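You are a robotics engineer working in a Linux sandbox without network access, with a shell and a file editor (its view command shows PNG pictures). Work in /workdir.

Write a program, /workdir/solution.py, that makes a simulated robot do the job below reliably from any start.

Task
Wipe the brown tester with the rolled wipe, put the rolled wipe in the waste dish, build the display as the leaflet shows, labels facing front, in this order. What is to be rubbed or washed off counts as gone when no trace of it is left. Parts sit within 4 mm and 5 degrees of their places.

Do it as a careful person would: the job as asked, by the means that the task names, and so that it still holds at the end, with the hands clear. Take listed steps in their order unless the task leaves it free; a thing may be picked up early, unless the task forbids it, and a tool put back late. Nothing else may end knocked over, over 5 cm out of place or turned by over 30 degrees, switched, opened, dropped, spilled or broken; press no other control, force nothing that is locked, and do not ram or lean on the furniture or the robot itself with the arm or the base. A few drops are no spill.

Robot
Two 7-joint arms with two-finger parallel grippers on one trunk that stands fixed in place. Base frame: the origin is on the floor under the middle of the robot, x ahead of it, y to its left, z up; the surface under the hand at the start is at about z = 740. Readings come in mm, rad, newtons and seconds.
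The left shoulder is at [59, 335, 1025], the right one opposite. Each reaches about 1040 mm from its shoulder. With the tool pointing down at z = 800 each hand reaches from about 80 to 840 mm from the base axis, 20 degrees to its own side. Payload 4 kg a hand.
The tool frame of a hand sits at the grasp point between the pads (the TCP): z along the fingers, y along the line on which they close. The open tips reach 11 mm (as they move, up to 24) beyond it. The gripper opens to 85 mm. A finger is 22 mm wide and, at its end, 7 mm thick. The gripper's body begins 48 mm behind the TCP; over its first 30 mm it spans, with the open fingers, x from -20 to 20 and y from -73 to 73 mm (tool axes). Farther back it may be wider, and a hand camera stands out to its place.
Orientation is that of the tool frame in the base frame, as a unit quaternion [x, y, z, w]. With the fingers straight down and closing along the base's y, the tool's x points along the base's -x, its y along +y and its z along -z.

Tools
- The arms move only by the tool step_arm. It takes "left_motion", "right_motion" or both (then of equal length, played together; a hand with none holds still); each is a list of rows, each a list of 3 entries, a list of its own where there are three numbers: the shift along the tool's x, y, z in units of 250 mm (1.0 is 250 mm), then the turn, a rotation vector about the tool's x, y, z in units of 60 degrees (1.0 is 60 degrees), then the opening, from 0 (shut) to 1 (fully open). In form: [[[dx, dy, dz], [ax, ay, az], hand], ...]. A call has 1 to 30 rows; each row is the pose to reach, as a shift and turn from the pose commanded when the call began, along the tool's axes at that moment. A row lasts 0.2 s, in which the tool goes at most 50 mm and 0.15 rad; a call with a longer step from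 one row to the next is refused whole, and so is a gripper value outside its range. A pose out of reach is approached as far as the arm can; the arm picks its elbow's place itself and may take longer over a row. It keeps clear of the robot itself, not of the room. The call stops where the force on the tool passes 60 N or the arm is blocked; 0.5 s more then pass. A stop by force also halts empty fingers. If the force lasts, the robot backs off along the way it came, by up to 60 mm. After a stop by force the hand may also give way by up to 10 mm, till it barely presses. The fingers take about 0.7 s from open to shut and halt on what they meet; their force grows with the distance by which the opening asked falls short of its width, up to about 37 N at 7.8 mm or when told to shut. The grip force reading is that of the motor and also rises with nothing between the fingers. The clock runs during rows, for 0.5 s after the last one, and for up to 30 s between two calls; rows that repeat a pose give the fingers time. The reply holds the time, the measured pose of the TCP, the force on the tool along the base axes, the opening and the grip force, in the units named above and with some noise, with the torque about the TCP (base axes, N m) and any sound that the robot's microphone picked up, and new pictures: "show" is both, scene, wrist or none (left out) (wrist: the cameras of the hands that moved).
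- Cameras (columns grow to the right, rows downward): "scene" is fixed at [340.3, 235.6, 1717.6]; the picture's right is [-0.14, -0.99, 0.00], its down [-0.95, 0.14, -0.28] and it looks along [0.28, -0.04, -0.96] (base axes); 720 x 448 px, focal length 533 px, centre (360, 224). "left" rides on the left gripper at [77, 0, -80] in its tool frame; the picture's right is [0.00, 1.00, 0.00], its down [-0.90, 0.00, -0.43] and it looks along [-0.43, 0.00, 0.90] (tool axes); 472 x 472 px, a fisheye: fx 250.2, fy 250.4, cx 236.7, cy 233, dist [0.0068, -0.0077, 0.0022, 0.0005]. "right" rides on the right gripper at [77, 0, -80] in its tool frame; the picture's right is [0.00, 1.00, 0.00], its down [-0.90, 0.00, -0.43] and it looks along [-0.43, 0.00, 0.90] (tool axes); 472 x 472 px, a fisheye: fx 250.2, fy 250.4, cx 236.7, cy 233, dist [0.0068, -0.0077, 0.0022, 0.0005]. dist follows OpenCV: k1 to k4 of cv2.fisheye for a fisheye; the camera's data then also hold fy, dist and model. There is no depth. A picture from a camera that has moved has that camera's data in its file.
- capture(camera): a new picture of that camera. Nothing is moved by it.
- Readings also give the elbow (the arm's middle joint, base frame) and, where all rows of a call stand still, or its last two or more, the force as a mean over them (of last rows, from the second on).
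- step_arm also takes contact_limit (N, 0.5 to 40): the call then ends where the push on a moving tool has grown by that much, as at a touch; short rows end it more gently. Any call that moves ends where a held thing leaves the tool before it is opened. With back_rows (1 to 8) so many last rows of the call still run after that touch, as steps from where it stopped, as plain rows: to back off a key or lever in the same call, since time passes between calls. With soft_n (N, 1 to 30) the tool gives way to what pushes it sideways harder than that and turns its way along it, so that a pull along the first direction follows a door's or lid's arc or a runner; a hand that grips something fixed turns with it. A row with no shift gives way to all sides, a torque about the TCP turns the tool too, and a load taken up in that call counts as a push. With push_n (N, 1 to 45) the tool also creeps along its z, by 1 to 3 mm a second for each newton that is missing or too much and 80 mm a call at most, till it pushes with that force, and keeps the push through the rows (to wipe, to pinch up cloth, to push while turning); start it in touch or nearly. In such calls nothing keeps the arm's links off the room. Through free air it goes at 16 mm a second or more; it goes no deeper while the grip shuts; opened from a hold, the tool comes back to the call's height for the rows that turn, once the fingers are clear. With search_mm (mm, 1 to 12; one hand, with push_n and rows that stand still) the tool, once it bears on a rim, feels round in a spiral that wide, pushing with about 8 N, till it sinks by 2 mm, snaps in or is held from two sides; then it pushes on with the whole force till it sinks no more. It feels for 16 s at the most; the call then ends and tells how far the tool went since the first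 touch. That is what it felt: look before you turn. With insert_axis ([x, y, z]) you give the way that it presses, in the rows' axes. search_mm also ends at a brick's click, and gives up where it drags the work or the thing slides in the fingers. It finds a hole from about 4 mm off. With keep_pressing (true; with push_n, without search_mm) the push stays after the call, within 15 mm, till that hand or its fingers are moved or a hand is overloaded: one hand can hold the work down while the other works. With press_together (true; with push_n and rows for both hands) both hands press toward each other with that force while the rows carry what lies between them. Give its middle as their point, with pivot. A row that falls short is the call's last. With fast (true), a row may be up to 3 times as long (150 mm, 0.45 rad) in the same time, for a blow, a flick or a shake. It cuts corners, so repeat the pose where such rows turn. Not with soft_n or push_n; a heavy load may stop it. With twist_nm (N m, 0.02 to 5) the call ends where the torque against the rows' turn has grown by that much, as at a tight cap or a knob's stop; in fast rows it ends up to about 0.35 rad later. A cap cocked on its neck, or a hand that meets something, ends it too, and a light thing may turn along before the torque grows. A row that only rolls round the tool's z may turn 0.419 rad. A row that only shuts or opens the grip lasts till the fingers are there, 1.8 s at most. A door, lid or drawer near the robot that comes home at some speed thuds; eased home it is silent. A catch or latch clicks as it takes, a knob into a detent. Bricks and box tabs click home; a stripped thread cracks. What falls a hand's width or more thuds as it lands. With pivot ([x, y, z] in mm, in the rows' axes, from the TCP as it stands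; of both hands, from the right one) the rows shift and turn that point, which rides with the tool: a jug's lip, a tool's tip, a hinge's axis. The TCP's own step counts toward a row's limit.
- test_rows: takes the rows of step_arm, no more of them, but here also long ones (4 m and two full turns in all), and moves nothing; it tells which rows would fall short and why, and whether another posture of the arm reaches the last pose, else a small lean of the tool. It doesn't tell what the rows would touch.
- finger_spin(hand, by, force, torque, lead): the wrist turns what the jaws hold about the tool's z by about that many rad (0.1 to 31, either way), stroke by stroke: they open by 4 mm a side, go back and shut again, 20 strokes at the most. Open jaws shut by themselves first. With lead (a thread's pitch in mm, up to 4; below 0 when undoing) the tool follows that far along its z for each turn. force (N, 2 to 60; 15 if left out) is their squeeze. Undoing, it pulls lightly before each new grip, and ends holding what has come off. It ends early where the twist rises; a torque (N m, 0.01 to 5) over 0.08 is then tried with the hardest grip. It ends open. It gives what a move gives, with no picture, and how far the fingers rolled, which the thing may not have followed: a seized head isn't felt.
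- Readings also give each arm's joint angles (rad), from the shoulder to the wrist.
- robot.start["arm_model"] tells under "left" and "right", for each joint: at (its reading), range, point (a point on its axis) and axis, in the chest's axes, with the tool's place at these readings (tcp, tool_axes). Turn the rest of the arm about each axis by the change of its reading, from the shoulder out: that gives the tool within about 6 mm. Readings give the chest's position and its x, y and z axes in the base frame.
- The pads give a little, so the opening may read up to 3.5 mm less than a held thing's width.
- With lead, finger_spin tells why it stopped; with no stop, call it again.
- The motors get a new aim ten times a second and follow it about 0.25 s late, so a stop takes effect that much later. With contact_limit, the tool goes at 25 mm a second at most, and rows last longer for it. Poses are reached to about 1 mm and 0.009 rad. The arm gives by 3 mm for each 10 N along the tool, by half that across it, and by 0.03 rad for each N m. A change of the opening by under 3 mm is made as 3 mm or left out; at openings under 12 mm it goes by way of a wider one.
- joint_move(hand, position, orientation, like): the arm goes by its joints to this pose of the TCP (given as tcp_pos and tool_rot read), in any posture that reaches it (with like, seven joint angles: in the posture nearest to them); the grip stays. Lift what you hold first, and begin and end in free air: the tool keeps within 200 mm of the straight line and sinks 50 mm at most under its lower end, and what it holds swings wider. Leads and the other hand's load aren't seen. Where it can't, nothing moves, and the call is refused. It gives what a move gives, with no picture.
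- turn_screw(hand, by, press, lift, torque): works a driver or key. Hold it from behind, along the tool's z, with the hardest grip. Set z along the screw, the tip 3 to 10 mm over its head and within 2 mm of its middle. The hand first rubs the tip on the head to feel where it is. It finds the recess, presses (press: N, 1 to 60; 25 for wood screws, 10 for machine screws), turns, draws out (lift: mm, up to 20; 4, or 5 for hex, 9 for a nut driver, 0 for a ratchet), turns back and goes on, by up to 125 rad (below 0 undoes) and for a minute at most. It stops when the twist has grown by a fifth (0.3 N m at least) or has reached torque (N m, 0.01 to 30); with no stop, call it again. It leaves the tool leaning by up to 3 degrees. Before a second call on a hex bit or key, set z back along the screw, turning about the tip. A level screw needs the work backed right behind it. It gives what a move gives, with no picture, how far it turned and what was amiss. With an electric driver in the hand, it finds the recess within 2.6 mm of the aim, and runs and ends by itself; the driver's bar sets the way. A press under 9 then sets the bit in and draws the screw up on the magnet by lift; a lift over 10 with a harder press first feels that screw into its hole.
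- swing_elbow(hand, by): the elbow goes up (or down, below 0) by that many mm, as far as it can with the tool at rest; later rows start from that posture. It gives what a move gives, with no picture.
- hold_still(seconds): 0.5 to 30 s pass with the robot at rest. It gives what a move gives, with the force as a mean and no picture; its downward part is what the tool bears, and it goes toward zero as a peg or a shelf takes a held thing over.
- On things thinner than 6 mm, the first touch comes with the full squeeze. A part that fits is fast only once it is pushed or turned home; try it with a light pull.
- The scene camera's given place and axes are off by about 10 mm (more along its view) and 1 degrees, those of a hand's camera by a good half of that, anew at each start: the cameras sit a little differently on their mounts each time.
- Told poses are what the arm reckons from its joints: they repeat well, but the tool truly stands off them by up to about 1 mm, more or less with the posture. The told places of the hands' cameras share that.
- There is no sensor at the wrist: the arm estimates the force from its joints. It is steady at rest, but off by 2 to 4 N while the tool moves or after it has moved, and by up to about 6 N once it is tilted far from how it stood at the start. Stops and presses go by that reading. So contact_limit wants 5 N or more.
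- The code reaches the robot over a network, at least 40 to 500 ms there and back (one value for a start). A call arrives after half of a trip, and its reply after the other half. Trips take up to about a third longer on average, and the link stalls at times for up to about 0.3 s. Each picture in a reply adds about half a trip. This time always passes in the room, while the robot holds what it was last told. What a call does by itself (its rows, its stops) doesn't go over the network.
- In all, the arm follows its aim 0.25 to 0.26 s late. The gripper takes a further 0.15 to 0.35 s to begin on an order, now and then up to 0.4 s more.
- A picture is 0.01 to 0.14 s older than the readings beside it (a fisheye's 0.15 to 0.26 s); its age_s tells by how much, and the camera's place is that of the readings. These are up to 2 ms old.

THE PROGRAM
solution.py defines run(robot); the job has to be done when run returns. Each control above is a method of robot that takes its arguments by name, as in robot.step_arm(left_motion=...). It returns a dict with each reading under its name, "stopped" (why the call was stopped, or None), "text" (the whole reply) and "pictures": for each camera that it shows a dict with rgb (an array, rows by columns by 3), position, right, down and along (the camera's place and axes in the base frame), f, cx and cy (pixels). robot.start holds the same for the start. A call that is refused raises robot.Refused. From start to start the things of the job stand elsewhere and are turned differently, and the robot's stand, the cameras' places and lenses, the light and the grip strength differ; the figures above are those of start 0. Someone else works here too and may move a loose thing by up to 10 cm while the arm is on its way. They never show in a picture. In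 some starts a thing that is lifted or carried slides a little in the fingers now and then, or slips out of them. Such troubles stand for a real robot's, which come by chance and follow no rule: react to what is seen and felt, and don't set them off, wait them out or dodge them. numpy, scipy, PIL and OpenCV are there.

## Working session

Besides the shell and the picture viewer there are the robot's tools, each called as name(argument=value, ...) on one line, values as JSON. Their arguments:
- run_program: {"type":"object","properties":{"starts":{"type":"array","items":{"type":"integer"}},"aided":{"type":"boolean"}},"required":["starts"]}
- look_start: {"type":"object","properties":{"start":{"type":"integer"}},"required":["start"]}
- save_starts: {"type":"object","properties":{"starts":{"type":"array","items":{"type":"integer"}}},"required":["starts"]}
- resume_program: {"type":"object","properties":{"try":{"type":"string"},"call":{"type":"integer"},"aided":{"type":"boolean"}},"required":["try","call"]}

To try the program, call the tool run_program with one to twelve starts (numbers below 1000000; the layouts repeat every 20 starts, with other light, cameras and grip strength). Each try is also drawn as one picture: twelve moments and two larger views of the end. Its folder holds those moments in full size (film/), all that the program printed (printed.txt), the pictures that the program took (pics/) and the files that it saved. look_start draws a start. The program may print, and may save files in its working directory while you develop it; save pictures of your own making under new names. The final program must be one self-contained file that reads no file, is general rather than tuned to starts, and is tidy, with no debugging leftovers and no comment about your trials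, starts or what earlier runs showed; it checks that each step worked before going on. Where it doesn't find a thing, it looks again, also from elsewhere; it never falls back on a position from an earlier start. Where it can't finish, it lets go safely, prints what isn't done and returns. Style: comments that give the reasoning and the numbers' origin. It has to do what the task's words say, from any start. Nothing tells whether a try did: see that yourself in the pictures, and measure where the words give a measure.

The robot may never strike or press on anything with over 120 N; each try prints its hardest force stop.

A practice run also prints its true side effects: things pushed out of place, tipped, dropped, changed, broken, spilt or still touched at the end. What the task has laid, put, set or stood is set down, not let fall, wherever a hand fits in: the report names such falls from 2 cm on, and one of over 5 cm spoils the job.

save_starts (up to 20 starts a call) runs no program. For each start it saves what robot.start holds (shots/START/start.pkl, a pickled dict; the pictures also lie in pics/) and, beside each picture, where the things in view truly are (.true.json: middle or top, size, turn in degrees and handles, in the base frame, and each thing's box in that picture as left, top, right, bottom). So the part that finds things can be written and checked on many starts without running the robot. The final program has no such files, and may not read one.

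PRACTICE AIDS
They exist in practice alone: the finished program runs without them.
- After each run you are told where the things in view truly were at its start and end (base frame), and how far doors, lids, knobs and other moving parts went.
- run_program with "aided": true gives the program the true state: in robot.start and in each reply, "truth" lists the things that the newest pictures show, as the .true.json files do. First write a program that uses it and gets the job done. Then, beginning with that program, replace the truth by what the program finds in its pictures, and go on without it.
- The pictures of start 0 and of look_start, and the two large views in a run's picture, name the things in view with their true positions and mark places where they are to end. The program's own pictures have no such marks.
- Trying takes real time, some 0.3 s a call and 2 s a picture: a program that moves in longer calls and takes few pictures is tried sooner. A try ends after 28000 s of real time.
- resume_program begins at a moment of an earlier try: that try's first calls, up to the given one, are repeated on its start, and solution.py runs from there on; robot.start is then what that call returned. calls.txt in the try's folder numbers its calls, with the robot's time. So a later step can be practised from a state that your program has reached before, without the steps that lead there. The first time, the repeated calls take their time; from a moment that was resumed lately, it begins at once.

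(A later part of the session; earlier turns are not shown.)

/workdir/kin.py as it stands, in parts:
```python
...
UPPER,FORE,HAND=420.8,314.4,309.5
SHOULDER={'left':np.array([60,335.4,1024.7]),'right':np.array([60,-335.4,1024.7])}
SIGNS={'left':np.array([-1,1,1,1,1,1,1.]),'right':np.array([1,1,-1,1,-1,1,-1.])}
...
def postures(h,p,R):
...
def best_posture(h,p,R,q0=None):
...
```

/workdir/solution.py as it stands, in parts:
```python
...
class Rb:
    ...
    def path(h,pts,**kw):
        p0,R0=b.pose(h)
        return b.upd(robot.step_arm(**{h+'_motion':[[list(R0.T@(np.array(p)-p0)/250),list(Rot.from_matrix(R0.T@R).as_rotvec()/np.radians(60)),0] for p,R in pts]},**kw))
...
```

View /workdir/v/a.png

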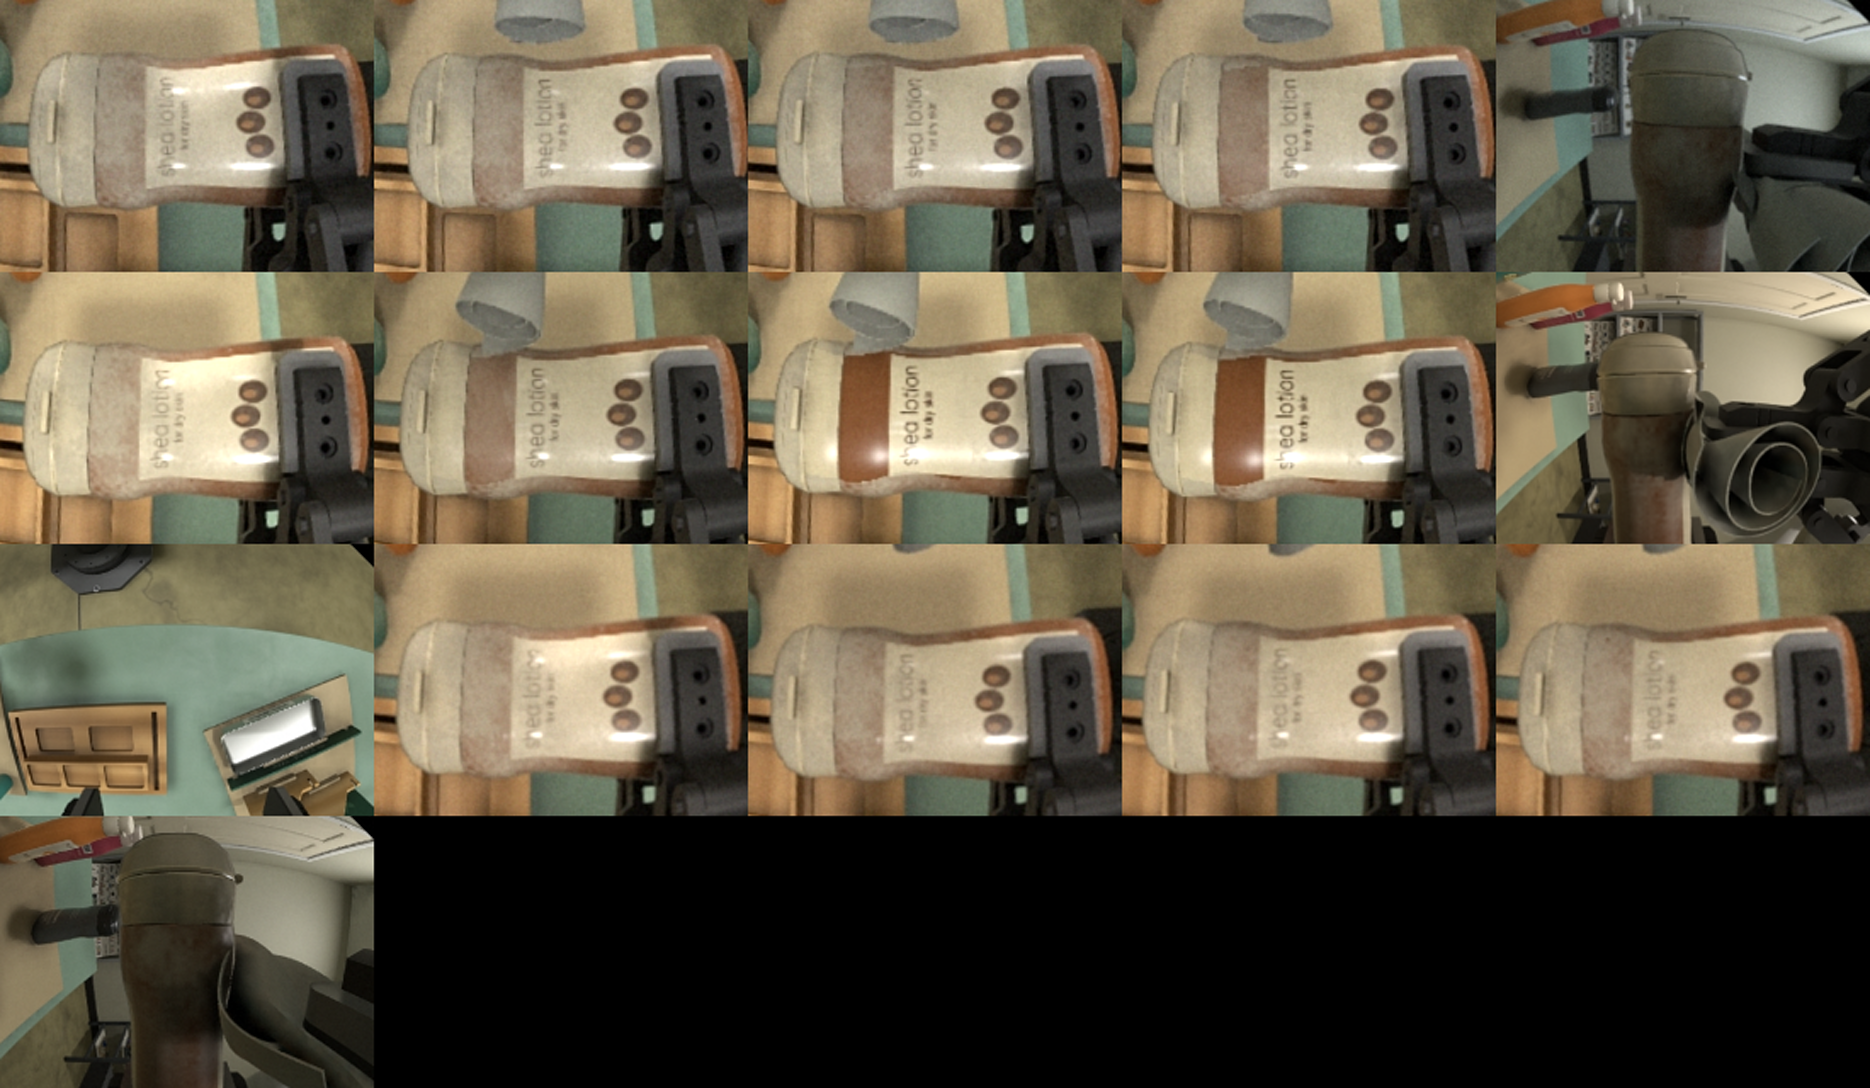

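```bash
cd /workdir
cat >> kin.py <<'E'
def forward(h,q):
    a=np.asarray(q)*SIGNS[h]
    R3=Rot.from_euler('ZYZ',a[:3]).as_matrix(); R4=R3@Rot.from_euler('y',a[3]).as_matrix(); R=R4@Rot.from_euler('ZYZ',a[4:]).as_matrix()
    E=SHOULDER[h]+UPPER*R3[:,2]; W=E+FORE*R4[:,2]
    return W+HAND*R[:,2],R@np.diag([-1,-1,1.]),E,W
E
cat > lib1.py <<'E'
import cv2,pickle
def rot(ax,deg): return Rot.from_rotvec(np.radians(deg)*np.asarray(ax,float)).as_matrix()
X,Y,Z=np.eye(3)
def down(yaw=0,pitch=0): return rot(Z,yaw)@rot(Y,-pitch)@np.diag([-1.,1,-1])
def frame(x,z): return np.stack([x,np.cross(z,x),z],1)
class Rb:
    def __init__(s,robot):
        s.r=robot; s.last=dict(robot.start); s.pics=[]
        s.open={h:(0 if s.last[h+"_grip_force"]>10 else min(85,s.last[h+"_opening"])) for h in SIGNS}
        s.cmd={h:s.pose(h) for h in SIGNS}
    def pose(s,h): return np.array(s.last[h+'_tcp_pos'],float),Rot.from_quat(s.last[h+'_tool_rot']).as_matrix()
    def upd(s,r): s.last.update({k:v for k,v in r.items() if k!='pictures'}); return r
    def line(s,a,b,step=45):
        w=Rot.from_matrix(a[1].T@b[1]).as_rotvec(); roll=np.hypot(w[0],w[1])<1e-3 and np.linalg.norm(b[0]-a[0])<1e-3
        n=int(max(1,np.ceil(np.linalg.norm(b[0]-a[0])/step),np.ceil(np.linalg.norm(w)/(.4 if roll else .145))))
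        return [(a[0]+(b[0]-a[0])*k/n,a[1]@Rot.from_rotvec(w*k/n).as_matrix()) for k in range(1,n+1)]
    def through(s,h,way,step=45):
        o=[];a=s.cmd[h]
        for b in way:
            b=(a[0] if b[0] is None else np.array(b[0],float),a[1] if b[1] is None else b[1]); o+=s.line(a,b,step); a=b
        return o
    def play(s,paths,**kw):
        n=max(map(len,paths.values())); paths={h:p+[p[-1]]*(n-len(p)) for h,p in paths.items()}
        for i in range(0,n,30):
            a={}
            for h,P in paths.items():
                p0,R0=s.cmd[h]; a[h+'_motion']=[[list(R0.T@(p-p0)/250),list(Rot.from_matrix(R0.T@R).as_rotvec()/np.radians(60)),s.open[h]/85] for p,R in P[i:i+30]]
            r=s.upd(s.r.step_arm(**a,**kw))
            for h,P in paths.items():
                s.cmd[h]=P[i:i+30][-1]
                if r['stopped'] or 'out of reach' in r['text']: s.cmd[h]=s.pose(h); print('!',h,r['text'].split('\n')[-1][:100] if r['stopped'] else [l[:150] for l in r['text'].split('\n') if 'reach' in l])
            if r['stopped']: break
        return r
    def move(s,h,p=None,R=None,op=None,step=45,hold=0,**kw):
        if op is not None: s.open[h]=op
        P=s.through(h,[(p,R)],step); return s.play({h:P+P[-1:]*hold},**kw)
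    def snap(s,c,tag=''):
        r=s.r.capture(camera=c); p=dict(r['pictures'][c]); p['tag']=tag; p['cam']=c
        if c!='scene': p['tcp']=s.pose(c)
        s.pics.append(p); return p
    def save(s): pickle.dump(s.pics,open('pics.pkl','wb'))
    def jm(s,h,p,R,q=None,depth=0):
        q0=np.array(s.last[h+'_joint angles']); p=np.array(p,float)
        if q is None: q,c=best_posture(h,p,R,q0)
        try:
            r=s.upd(s.r.joint_move(hand=h,position=[float(v) for v in p],orientation=[float(v) for v in Rot.from_matrix(R).as_quat()],like=[float(v) for v in q]))
        except s.r.Refused:
            if depth>1: raise
            qm=(q+q0)/2; pm,Rm=forward(h,qm)[:2]; print('split',pm.round()); s.jm(h,pm,Rm,qm,depth+1); return s.jm(h,p,R,q,depth+1)
        s.cmd[h]=(p,R); return r
    def grip(s,h,mm):
        r=s.move(h,op=mm); return r[h+'_opening']
E
cat > exp.py <<'E'
AL=30
def wiper(n,e,al=AL):
    c,s=np.cos(np.radians(al)),np.sin(np.radians(al)); R=frame(c*e-s*n,c*n+s*e)
    return R,R@np.array([-11,0,24.])          # leading fingertip corner
def run(robot):
    b=Rb(robot); V={479:0,342:1,547:2,335:3}[round(robot.start['left_tcp_pos'][0])]
    d=[3,1,2,2][V]; gap=12 if V==3 else .5
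    S=np.array([510,150,740.]); T=rot(Z,-15); a=T@rot(X,45)@Z; n=T@rot(X,45)@-Y; e=T@X; H=115
    b.jm('left',[450,400,1000],down(90,-30))
    b.jm('right',[528,-33,940],down(-90)); b.move('right',[528,-33,748+H],step=20,op=75,hold=2); print(b.grip('right',0))
    b.move('right',[528,-33,930],step=20)
    def holder(k,lift=0):
        # k quarter turns; k=0: camera (front label) toward the wiper
        w=[17,29][k%2]; R=rot(a,90*k)@frame(-n,-a); foot=S+Z*(gap+lift)-n*(w-1.5)+a*(-1.)
        return foot+a*H,R,foot,w
    order=[3,2,1,0]
    for k in order: print(k,best_posture('right',*holder(k)[:2])[0].round(2))
    b.jm('right',[450,-420,1000],down(-90))
    R,c=wiper(-Z,-Y); P=np.array([497,-146,755.])-c
    b.jm('left',P-R[:,2]*120,R); b.move('left',op=38); b.move('left',P,step=30,hold=1); t0=b.last['time']; print('wipe',b.grip('left',0))
    b.play({'left':b.through('left',[(P-R[:,2]*130,R),([480,60,920],R)])})
    Rw,cw=wiper(n,e)
    def tip(k,z,off): p,R,foot,w=holder(k); return foot+a*z-n*(w+off)-cw,Rw
    b.play({'left':b.through('left',[tip(order[0],60,90)])}); b.snap('left')
    p,R=holder(order[0],25)[:2]; b.jm('right',p,R); print('t',b.last['time']-t0,b.last['right_joint angles'],b.last['left_joint angles'])
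    for k in order:
        lo,hi=14,82
        if V==2: lo,hi={3:(8,26),2:(0,0),1:(44,62),0:(8,26)}[k]
        if k!=order[0]:
            up=holder(k,14)[0]; b.play({'right':b.through('right',[(up,None),(up,holder(k)[1]),holder(k)[:2]])})
        else: b.move('right',*holder(k)[:2],step=15)
        way=[]
        if hi: way=[tip(k,hi,20),tip(k,hi-6,d)]+[tip(k,z,d) for z in [lo,hi]*3]
        if k==2 and V in(1,2): way+=[tip(k,108,20)]+[(tip(k,108,d)[0]+e*x,Rw) for x in [0,-9,9,-9,9,-9,9,-9,9,-9,9]]
        r=b.play({'left':b.through('left',way,25)}); print(k,'F',r['left_ft_force'],r['right_ft_force'],(b.pose('left')[0]-b.cmd['left'][0]).round(1),r['left_opening'],r['right_opening']); b.snap('left')
        b.move('left',*tip(k,60,45))
    R,c=wiper(-Z,rot(Z,24)@-Y); P=np.array([591,452,760.])-c
    b.play({'left':b.through('left',[(P+Z*120,R)])+[(P+Z*z,R) for z in (80,45,20,0)]}); b.grip('left',35); b.move('left',P+Z*130); print('cloth time',b.last['time']-t0); b.snap('left')
    # inspection
    a2=rot(X,70)@Z; n2=rot(X,70)@-Y; C=np.array([510,100,870.])
    b.move('right',C+a2*57,frame(-n2,-a2)); Rl=down(180,-15); b.open['left']=85; b.jm('left',C+[25,30,50],Rl); b.move('left')
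    for k in range(7):
        b.move('right',R=rot(a2,45*k)@frame(-n2,-a2)); b.snap('left')
    b.move('left',C+[25,150,50]);b.snap('left')
    b.move('left',C+[25,200,80]); b.move('right',R=rot(a2,180)@frame(-n2,-a2)); b.jm('right',[528,-33,900],down(-90)); b.move('right',[528,-33,748+H],step=15); b.grip('right',85); b.move('right',[510,-33,910]); b.snap('right')
    b.save()
E
cat kin.py lib1.py exp.py > solution.py; python - <<'E'
exec(open('solution.py').read())
S=np.array([510,150,740.]); T=rot(Z,-15); a=T@rot(X,45)@Z; n=T@rot(X,45)@-Y; e=T@X
print(a,n)
for k in range(4):
    R=rot(a,90*k)@frame(-n,-a); q,c=best_posture('right',S+a*115,R); print(k,q.round(2),c,forward('right',q)[0].round())
R,c=wiper(n,e); print(best_posture('left',S+[0,0,40],R)); R,c=wiper(-Z,-Y); print(R.round(2),c,best_posture('left',[497,-146,780],R))
R,c=wiper(-Z,rot(Z,24)@-Y);print(best_posture('left',[591,452,780],R)); print(best_posture('left',[535,130,920],down(180,-15)))
E
```

```text
[-0.1830127  -0.6830127   0.70710678] [-0.1830127  -0.6830127  -0.70710678]
0 [ 0.16  0.83 -0.48  1.95  1.18 -0.26 -0.32] 4.363177386494824e-07 [489.  71. 821.]
1 [ 0.16  0.83 -0.48  1.95 -1.96  0.26 -1.89] 4.363177386494824e-07 [489.  71. 821.]
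2 [ 0.16  0.83 -0.48  1.95 -1.96  0.26 -0.32] 4.363177386494824e-07 [489.  71. 821.]
3 [ 0.16  0.83 -0.48  1.95 -1.96  0.26  1.25] 4.363177386494824e-07 [489.  71. 821.]
(array([-0.41630383,  0.96292769, -0.42423169,  2.17008839, -1.87036954,
        0.56594515,  2.100652  ]), np.float64(4.363177386494824e-07))
[[ 0.   -1.   -0.  ]
 [-0.87  0.   -0.5 ]
 [ 0.5   0.   -0.87]] [  0.          -2.47372056 -26.28460969] (array([ 0.40000358,  0.95991106, -0.43031157,  1.48644152, -0.18114495,
        0.43566778,  1.12154236]), np.float64(4.363177386494824e-07))
(array([-0.7543666 ,  0.94389174, -0.43556722,  1.53204324, -0.25256901,
        0.76395963,  1.82085133]), np.float64(4.363177386494824e-07))
(array([ 0.03871756,  0.53848875, -0.6576312 ,  1.72275574,  0.63685684,
        0.8491452 , -0.98786928]), np.float64(4.363177386494824e-07))
```

```bash
cd /workdir && ls && cat kin.py && cat lib1.py && cat exp.py
```

```text
crop.py
exp.py
kin.py
lib0.py
lib1.py
mos.py
pics
runs
shots
solution.py
start0
tr.py
v
import numpy as np
from scipy.spatial.transform import Rotation as Rot
UPPER,FORE,HAND=420.8,314.4,309.5
SHOULDER={'left':np.array([60,335.4,1024.7]),'right':np.array([60,-335.4,1024.7])}
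SIGNS={'left':np.array([-1,1,1,1,1,1,1.]),'right':np.array([1,1,-1,1,-1,1,-1.])}
LIMIT=np.array([3.054,2.199,3.054,2.53,3.054,2.042,3.054])
def zyz(M,flip):
    s=-1 if flip else 1
    return np.stack([np.arctan2(s*M[:,1,2],s*M[:,0,2]),s*np.arccos(np.clip(M[:,2,2],-1,1)),np.arctan2(s*M[:,2,1],-s*M[:,2,0])],1)
def postures(h,p,R):
    S=SHOULDER[h]; d=np.asarray(p)-HAND*R[:,2]-S; L=np.linalg.norm(d)
    if L>UPPER+FORE-1: return None
    n=d/L; up=np.array([0,0,1.])-n[2]*n; up/=np.linalg.norm(up); side=np.cross(up,n)
    a=(UPPER**2-FORE**2+L*L)/(2*L); r=np.sqrt(UPPER**2-a*a)
    sw=np.radians(np.arange(-100,101,4.))[:,None]
    E=a*n+r*(np.cos(sw)*up+np.sin(sw)*side); u=E/UPPER; f=(d-E)/FORE
    y=np.cross(u,f); y/=np.linalg.norm(y,axis=1)[:,None]
    q4=np.arccos(np.clip((u*f).sum(1),-1,1))[:,None]
    sh=zyz(np.stack([np.cross(y,u),y,u],2),False)
    M=np.stack([np.cross(y,f),y,f],1)@R@np.diag([-1,-1,1.])
    Q=np.vstack([np.hstack([sh,q4,zyz(M,fl)]) for fl in(False,True)])*SIGNS[h]
    return Q,np.vstack([E,E])+S,np.r_[sw[:,0],sw[:,0]]
def best_posture(h,p,R,q0=None):
    o=postures(h,p,R)
    if o is None: return None,1e9
    Q,E,sw=o; m=LIMIT-np.abs(Q)
    want=np.array([.6,.3,.6,.15,.6,.25,.6])
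    c=(np.maximum(0,1-m/want)**2).sum(1)*3+100*(m<.03).any(1)+.5*(sw-(.35 if h=='left' else -.35))**2+np.maximum(0,1100-E[:,2])/50
    if q0 is not None: c+=.05*np.abs(Q-q0).sum(1)
    i=c.argmin(); return Q[i],c[i]
def forward(h,q):
    a=np.asarray(q)*SIGNS[h]
    R3=Rot.from_euler('ZYZ',a[:3]).as_matrix(); R4=R3@Rot.from_euler('y',a[3]).as_matrix(); R=R4@Rot.from_euler('ZYZ',a[4:]).as_matrix()
    E=SHOULDER[h]+UPPER*R3[:,2]; W=E+FORE*R4[:,2]
    return W+HAND*R[:,2],R@np.diag([-1,-1,1.]),E,W
import cv2,pickle
def rot(ax,deg): return Rot.from_rotvec(np.radians(deg)*np.asarray(ax,float)).as_matrix()
X,Y,Z=np.eye(3)
def down(yaw=0,pitch=0): return rot(Z,yaw)@rot(Y,-pitch)@np.diag([-1.,1,-1])
def frame(x,z): return np.stack([x,np.cross(z,x),z],1)
class Rb:
    def __init__(s,robot):
        s.r=robot; s.last=dict(robot.start); s.pics=[]
        s.open={h:(0 if s.last[h+"_grip_force"]>10 else min(85,s.last[h+"_opening"])) for h in SIGNS}
        s.cmd={h:s.pose(h) for h in SIGNS}
    def pose(s,h): return np.array(s.last[h+'_tcp_pos'],float),Rot.from_quat(s.last[h+'_tool_rot']).as_matrix()
    def upd(s,r): s.last.update({k:v for k,v in r.items() if k!='pictures'}); return r
    def line(s,a,b,step=45):
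        w=Rot.from_matrix(a[1].T@b[1]).as_rotvec(); roll=np.hypot(w[0],w[1])<1e-3 and np.linalg.norm(b[0]-a[0])<1e-3
        n=int(max(1,np.ceil(np.linalg.norm(b[0]-a[0])/step),np.ceil(np.linalg.norm(w)/(.4 if roll else .145))))
        return [(a[0]+(b[0]-a[0])*k/n,a[1]@Rot.from_rotvec(w*k/n).as_matrix()) for k in range(1,n+1)]
    def through(s,h,way,step=45):
        o=[];a=s.cmd[h]
        for b in way:
            b=(a[0] if b[0] is None else np.array(b[0],float),a[1] if b[1] is None else b[1]); o+=s.line(a,b,step); a=b
        return o
    def play(s,paths,**kw):
        n=max(map(len,paths.values())); paths={h:p+[p[-1]]*(n-len(p)) for h,p in paths.items()}
        for i in range(0,n,30):
            a={}
            for h,P in paths.items():
                p0,R0=s.cmd[h]; a[h+'_motion']=[[list(R0.T@(p-p0)/250),list(Rot.from_matrix(R0.T@R).as_rotvec()/np.radians(60)),s.open[h]/85] for p,R in P[i:i+30]]
            r=s.upd(s.r.step_arm(**a,**kw))
            for h,P in paths.items():
                s.cmd[h]=P[i:i+30][-1]
                if r['stopped'] or 'out of reach' in r['text']: s.cmd[h]=s.pose(h); print('!',h,r['text'].split('\n')[-1][:100] if r['stopped'] else [l[:150] for l in r['text'].split('\n') if 'reach' in l])
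            if r['stopped']: break
        return r
    def move(s,h,p=None,R=None,op=None,step=45,hold=0,**kw):
        if op is not None: s.open[h]=op
        P=s.through(h,[(p,R)],step); return s.play({h:P+P[-1:]*hold},**kw)
    def snap(s,c,tag=''):
        r=s.r.capture(camera=c); p=dict(r['pictures'][c]); p['tag']=tag; p['cam']=c
        if c!='scene': p['tcp']=s.pose(c)
        s.pics.append(p); return p
    def save(s): pickle.dump(s.pics,open('pics.pkl','wb'))
    def jm(s,h,p,R,q=None,depth=0):
        q0=np.array(s.last[h+'_joint angles']); p=np.array(p,float)
        if q is None: q,c=best_posture(h,p,R,q0)
        try:
            r=s.upd(s.r.joint_move(hand=h,position=[float(v) for v in p],orientation=[float(v) for v in Rot.from_matrix(R).as_quat()],like=[float(v) for v in q]))
        except s.r.Refused:
            if depth>1: raise
            qm=(q+q0)/2; pm,Rm=forward(h,qm)[:2]; print('split',pm.round()); s.jm(h,pm,Rm,qm,depth+1); return s.jm(h,p,R,q,depth+1)
        s.cmd[h]=(p,R); return r
    def grip(s,h,mm):
        r=s.move(h,op=mm); return r[h+'_opening']
AL=30
def wiper(n,e,al=AL):
    c,s=np.cos(np.radians(al)),np.sin(np.radians(al)); R=frame(c*e-s*n,c*n+s*e)
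    return R,R@np.array([-11,0,24.])          # leading fingertip corner
def run(robot):
    b=Rb(robot); V={479:0,342:1,547:2,335:3}[round(robot.start['left_tcp_pos'][0])]
    d=[3,1,2,2][V]; gap=12 if V==3 else .5
    S=np.array([510,150,740.]); T=rot(Z,-15); a=T@rot(X,45)@Z; n=T@rot(X,45)@-Y; e=T@X; H=115
    b.jm('left',[450,400,1000],down(90,-30))
    b.jm('right',[528,-33,940],down(-90)); b.move('right',[528,-33,748+H],step=20,op=75,hold=2); print(b.grip('right',0))
    b.move('right',[528,-33,930],step=20)
    def holder(k,lift=0):
        # k quarter turns; k=0: camera (front label) toward the wiper
        w=[17,29][k%2]; R=rot(a,90*k)@frame(-n,-a); foot=S+Z*(gap+lift)-n*(w-1.5)+a*(-1.)
        return foot+a*H,R,foot,w
    order=[3,2,1,0]
    for k in order: print(k,best_posture('right',*holder(k)[:2])[0].round(2))
    b.jm('right',[450,-420,1000],down(-90))
    R,c=wiper(-Z,-Y); P=np.array([497,-146,755.])-c
    b.jm('left',P-R[:,2]*120,R); b.move('left',op=38); b.move('left',P,step=30,hold=1); t0=b.last['time']; print('wipe',b.grip('left',0))
    b.play({'left':b.through('left',[(P-R[:,2]*130,R),([480,60,920],R)])})
    Rw,cw=wiper(n,e)
    def tip(k,z,off): p,R,foot,w=holder(k); return foot+a*z-n*(w+off)-cw,Rw
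    b.play({'left':b.through('left',[tip(order[0],60,90)])}); b.snap('left')
    p,R=holder(order[0],25)[:2]; b.jm('right',p,R); print('t',b.last['time']-t0,b.last['right_joint angles'],b.last['left_joint angles'])
    for k in order:
        lo,hi=14,82
        if V==2: lo,hi={3:(8,26),2:(0,0),1:(44,62),0:(8,26)}[k]
        if k!=order[0]:
            up=holder(k,14)[0]; b.play({'right':b.through('right',[(up,None),(up,holder(k)[1]),holder(k)[:2]])})
        else: b.move('right',*holder(k)[:2],step=15)
        way=[]
        if hi: way=[tip(k,hi,20),tip(k,hi-6,d)]+[tip(k,z,d) for z in [lo,hi]*3]
        if k==2 and V in(1,2): way+=[tip(k,108,20)]+[(tip(k,108,d)[0]+e*x,Rw) for x in [0,-9,9,-9,9,-9,9,-9,9,-9,9]]
        r=b.play({'left':b.through('left',way,25)}); print(k,'F',r['left_ft_force'],r['right_ft_force'],(b.pose('left')[0]-b.cmd['left'][0]).round(1),r['left_opening'],r['right_opening']); b.snap('left')
        b.move('left',*tip(k,60,45))
    R,c=wiper(-Z,rot(Z,24)@-Y); P=np.array([591,452,760.])-c
    b.play({'left':b.through('left',[(P+Z*120,R)])+[(P+Z*z,R) for z in (80,45,20,0)]}); b.grip('left',35); b.move('left',P+Z*130); print('cloth time',b.last['time']-t0); b.snap('left')
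    # inspection
    a2=rot(X,70)@Z; n2=rot(X,70)@-Y; C=np.array([510,100,870.])
    b.move('right',C+a2*57,frame(-n2,-a2)); Rl=down(180,-15); b.open['left']=85; b.jm('left',C+[25,30,50],Rl); b.move('left')
    for k in range(7):
        b.move('right',R=rot(a2,45*k)@frame(-n2,-a2)); b.snap('left')
    b.move('left',C+[25,150,50]);b.snap('left')
    b.move('left',C+[25,200,80]); b.move('right',R=rot(a2,180)@frame(-n2,-a2)); b.jm('right',[528,-33,900],down(-90)); b.move('right',[528,-33,748+H],step=15); b.grip('right',85); b.move('right',[510,-33,910]); b.snap('right')
    b.save()
```

View /workdir/start0/pics/000_scene.png

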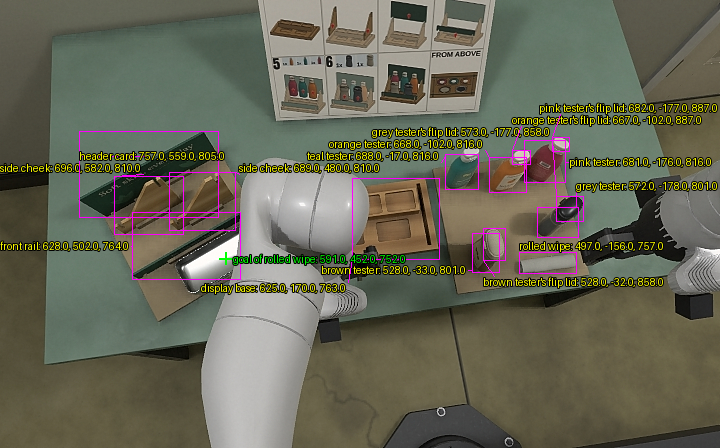

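```bash
cd /workdir && cat kin.py lib1.py > /tmp/l.py && cat > /tmp/t.py <<'E'
exec(open('/tmp/l.py').read())
S=np.array([510,150,740.]); T=rot(Z,-15); a=T@rot(X,45)@Z; n=T@rot(X,45)@-Y; e=T@X; H=115
for k in range(4):
    w=[17,29][k%2]; R=rot(a,90*k)@frame(-n,-a); foot=S+Z*(.5+25)-n*(w-1.5)+a*(-1.)
    Q,E,sw=postures('right',foot+a*H,R)
    print(k)
    for i in list(range(10,36,5))+list(range(61,87,5)): print(np.degrees(sw[i]).round(),Q[i].round(2),E[i].round())
E
python /tmp/t.py
```

```text
0
-60.0 [-0.21  1.13 -1.26  1.92  1.67  0.42 -0.59] [ 432. -416. 1204.]
-40.0 [-0.08  0.92 -0.93  1.92  1.64  0.1  -0.7 ] [ 393. -364. 1280.]
-20.0 [ 0.16  0.76 -0.52  1.92 -1.64  0.22  2.44] [ 346. -291. 1330.]
0.0 [ 0.5   0.7  -0.    1.92 -1.7   0.54  2.36] [ 297. -205. 1347.]
20.0 [ 0.85  0.76  0.52  1.92 -1.78  0.86  2.27] [ 251. -118. 1330.]
40.0 [ 1.09  0.92  0.93  1.92 -1.87  1.17  2.18] [ 214.  -39. 1280.]
-60.0 [-0.21  1.13 -1.26  1.92 -1.47 -0.42  2.55] [ 432. -416. 1204.]
-40.0 [-0.08  0.92 -0.93  1.92 -1.5  -0.1   2.44] [ 393. -364. 1280.]
-20.0 [ 0.16  0.76 -0.52  1.92  1.5  -0.22 -0.7 ] [ 346. -291. 1330.]
0.0 [ 0.5   0.7  -0.    1.92  1.44 -0.54 -0.79] [ 297. -205. 1347.]
20.0 [ 0.85  0.76  0.52  1.92  1.37 -0.86 -0.87] [ 251. -118. 1330.]
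40.0 [ 1.09  0.92  0.93  1.92  1.28 -1.17 -0.96] [ 214.  -39. 1280.]
1
-60.0 [-0.2   1.12 -1.27  1.89  1.62  0.43  1.02] [ 431. -409. 1208.]
-40.0 [-0.07  0.91 -0.94  1.89  1.42  0.11  1.07] [ 391. -359. 1284.]
-20.0 [ 0.17  0.75 -0.52  1.89 -1.53  0.21 -2.4 ] [ 342. -287. 1333.]
0.0 [ 0.52  0.69 -0.    1.89 -1.66  0.53 -2.42] [ 292. -204. 1350.]
20.0 [ 0.87  0.75  0.52  1.89 -1.75  0.84 -2.49] [ 245. -117. 1333.]
40.0 [ 1.11  0.91  0.94  1.89 -1.85  1.15 -2.57] [ 209.  -39. 1284.]
-60.0 [-0.2   1.12 -1.27  1.89 -1.52 -0.43 -2.13] [ 431. -409. 1208.]
-40.0 [-0.07  0.91 -0.94  1.89 -1.72 -0.11 -2.07] [ 391. -359. 1284.]
-20.0 [ 0.17  0.75 -0.52  1.89  1.61 -0.21  0.74] [ 342. -287. 1333.]
0.0 [ 0.52  0.69 -0.    1.89  1.49 -0.53  0.72] [ 292. -204. 1350.]
20.0 [ 0.87  0.75  0.52  1.89  1.39 -0.84  0.65] [ 245. -117. 1333.]
40.0 [ 1.11  0.91  0.94  1.89  1.29 -1.15  0.57] [ 209.  -39. 1284.]
2
-60.0 [-0.21  1.13 -1.26  1.92  1.67  0.42  2.55] [ 432. -416. 1204.]
-40.0 [-0.08  0.92 -0.93  1.92  1.64  0.1   2.44] [ 393. -364. 1280.]
-20.0 [ 0.16  0.76 -0.52  1.92 -1.64  0.22 -0.7 ] [ 346. -291. 1330.]
0.0 [ 0.5   0.7  -0.    1.92 -1.7   0.54 -0.79] [ 297. -205. 1347.]
20.0 [ 0.85  0.76  0.52  1.92 -1.78  0.86 -0.87] [ 251. -118. 1330.]
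40.0 [ 1.09  0.92  0.93  1.92 -1.87  1.17 -0.96] [ 214.  -39. 1280.]
-60.0 [-0.21  1.13 -1.26  1.92 -1.47 -0.42 -0.59] [ 432. -416. 1204.]
-40.0 [-0.08  0.92 -0.93  1.92 -1.5  -0.1  -0.7 ] [ 393. -364. 1280.]
-20.0 [ 0.16  0.76 -0.52  1.92  1.5  -0.22  2.44] [ 346. -291. 1330.]
0.0 [ 0.5   0.7  -0.    1.92  1.44 -0.54  2.36] [ 297. -205. 1347.]
20.0 [ 0.85  0.76  0.52  1.92  1.37 -0.86  2.27] [ 251. -118. 1330.]
40.0 [ 1.09  0.92  0.93  1.92  1.28 -1.17  2.18] [ 214.  -39. 1280.]
3
-60.0 [-0.2   1.12 -1.27  1.89  1.62  0.43 -2.13] [ 431. -409. 1208.]
-40.0 [-0.07  0.91 -0.94  1.89  1.42  0.11 -2.07] [ 391. -359. 1284.]
-20.0 [ 0.17  0.75 -0.52  1.89 -1.53  0.21  0.74] [ 342. -287. 1333.]
0.0 [ 0.52  0.69 -0.    1.89 -1.66  0.53  0.72] [ 292. -204. 1350.]
20.0 [ 0.87  0.75  0.52  1.89 -1.75  0.84  0.65] [ 245. -117. 1333.]
40.0 [ 1.11  0.91  0.94  1.89 -1.85  1.15  0.57] [ 209.  -39. 1284.]
-60.0 [-0.2   1.12 -1.27  1.89 -1.52 -0.43  1.02] [ 431. -409. 1208.]
-40.0 [-0.07  0.91 -0.94  1.89 -1.72 -0.11  1.07] [ 391. -359. 1284.]
-20.0 [ 0.17  0.75 -0.52  1.89  1.61 -0.21 -2.4 ] [ 342. -287. 1333.]
0.0 [ 0.52  0.69 -0.    1.89  1.49 -0.53 -2.42] [ 292. -204. 1350.]
20.0 [ 0.87  0.75  0.52  1.89  1.39 -0.84 -2.49] [ 245. -117. 1333.]
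40.0 [ 1.11  0.91  0.94  1.89  1.29 -1.15 -2.57] [ 209.  -39. 1284.]
```

```bash
cd /workdir && python - <<'E'
s=open('exp.py').read()
s=s.replace("order=[3,2,1,0]","order=[0,3,2,1]")
s=s.replace("    for k in order: print(k,best_posture('right',*holder(k)[:2])[0].round(2))\n","")
s=s.replace("p,R=holder(order[0],25)[:2]; b.jm('right',p,R);","p,R=holder(order[0],25)[:2]; b.jm('right',p,R,np.array([.5,.7,0,1.92,-1.7,.54,2.36]));")
s=s.replace("    b.save()","")
s=s.replace("def run(robot):\n    b=Rb(robot);","def run(robot):\n    b=Rb(robot)\n    try: go(b,robot)\n    finally: b.save()\ndef go(b,robot):\n    pass;")
open('exp.py','w').write(s)
E
cat kin.py lib1.py exp.py > solution.py; python -c "import solution"
```

```text
(no output)
```

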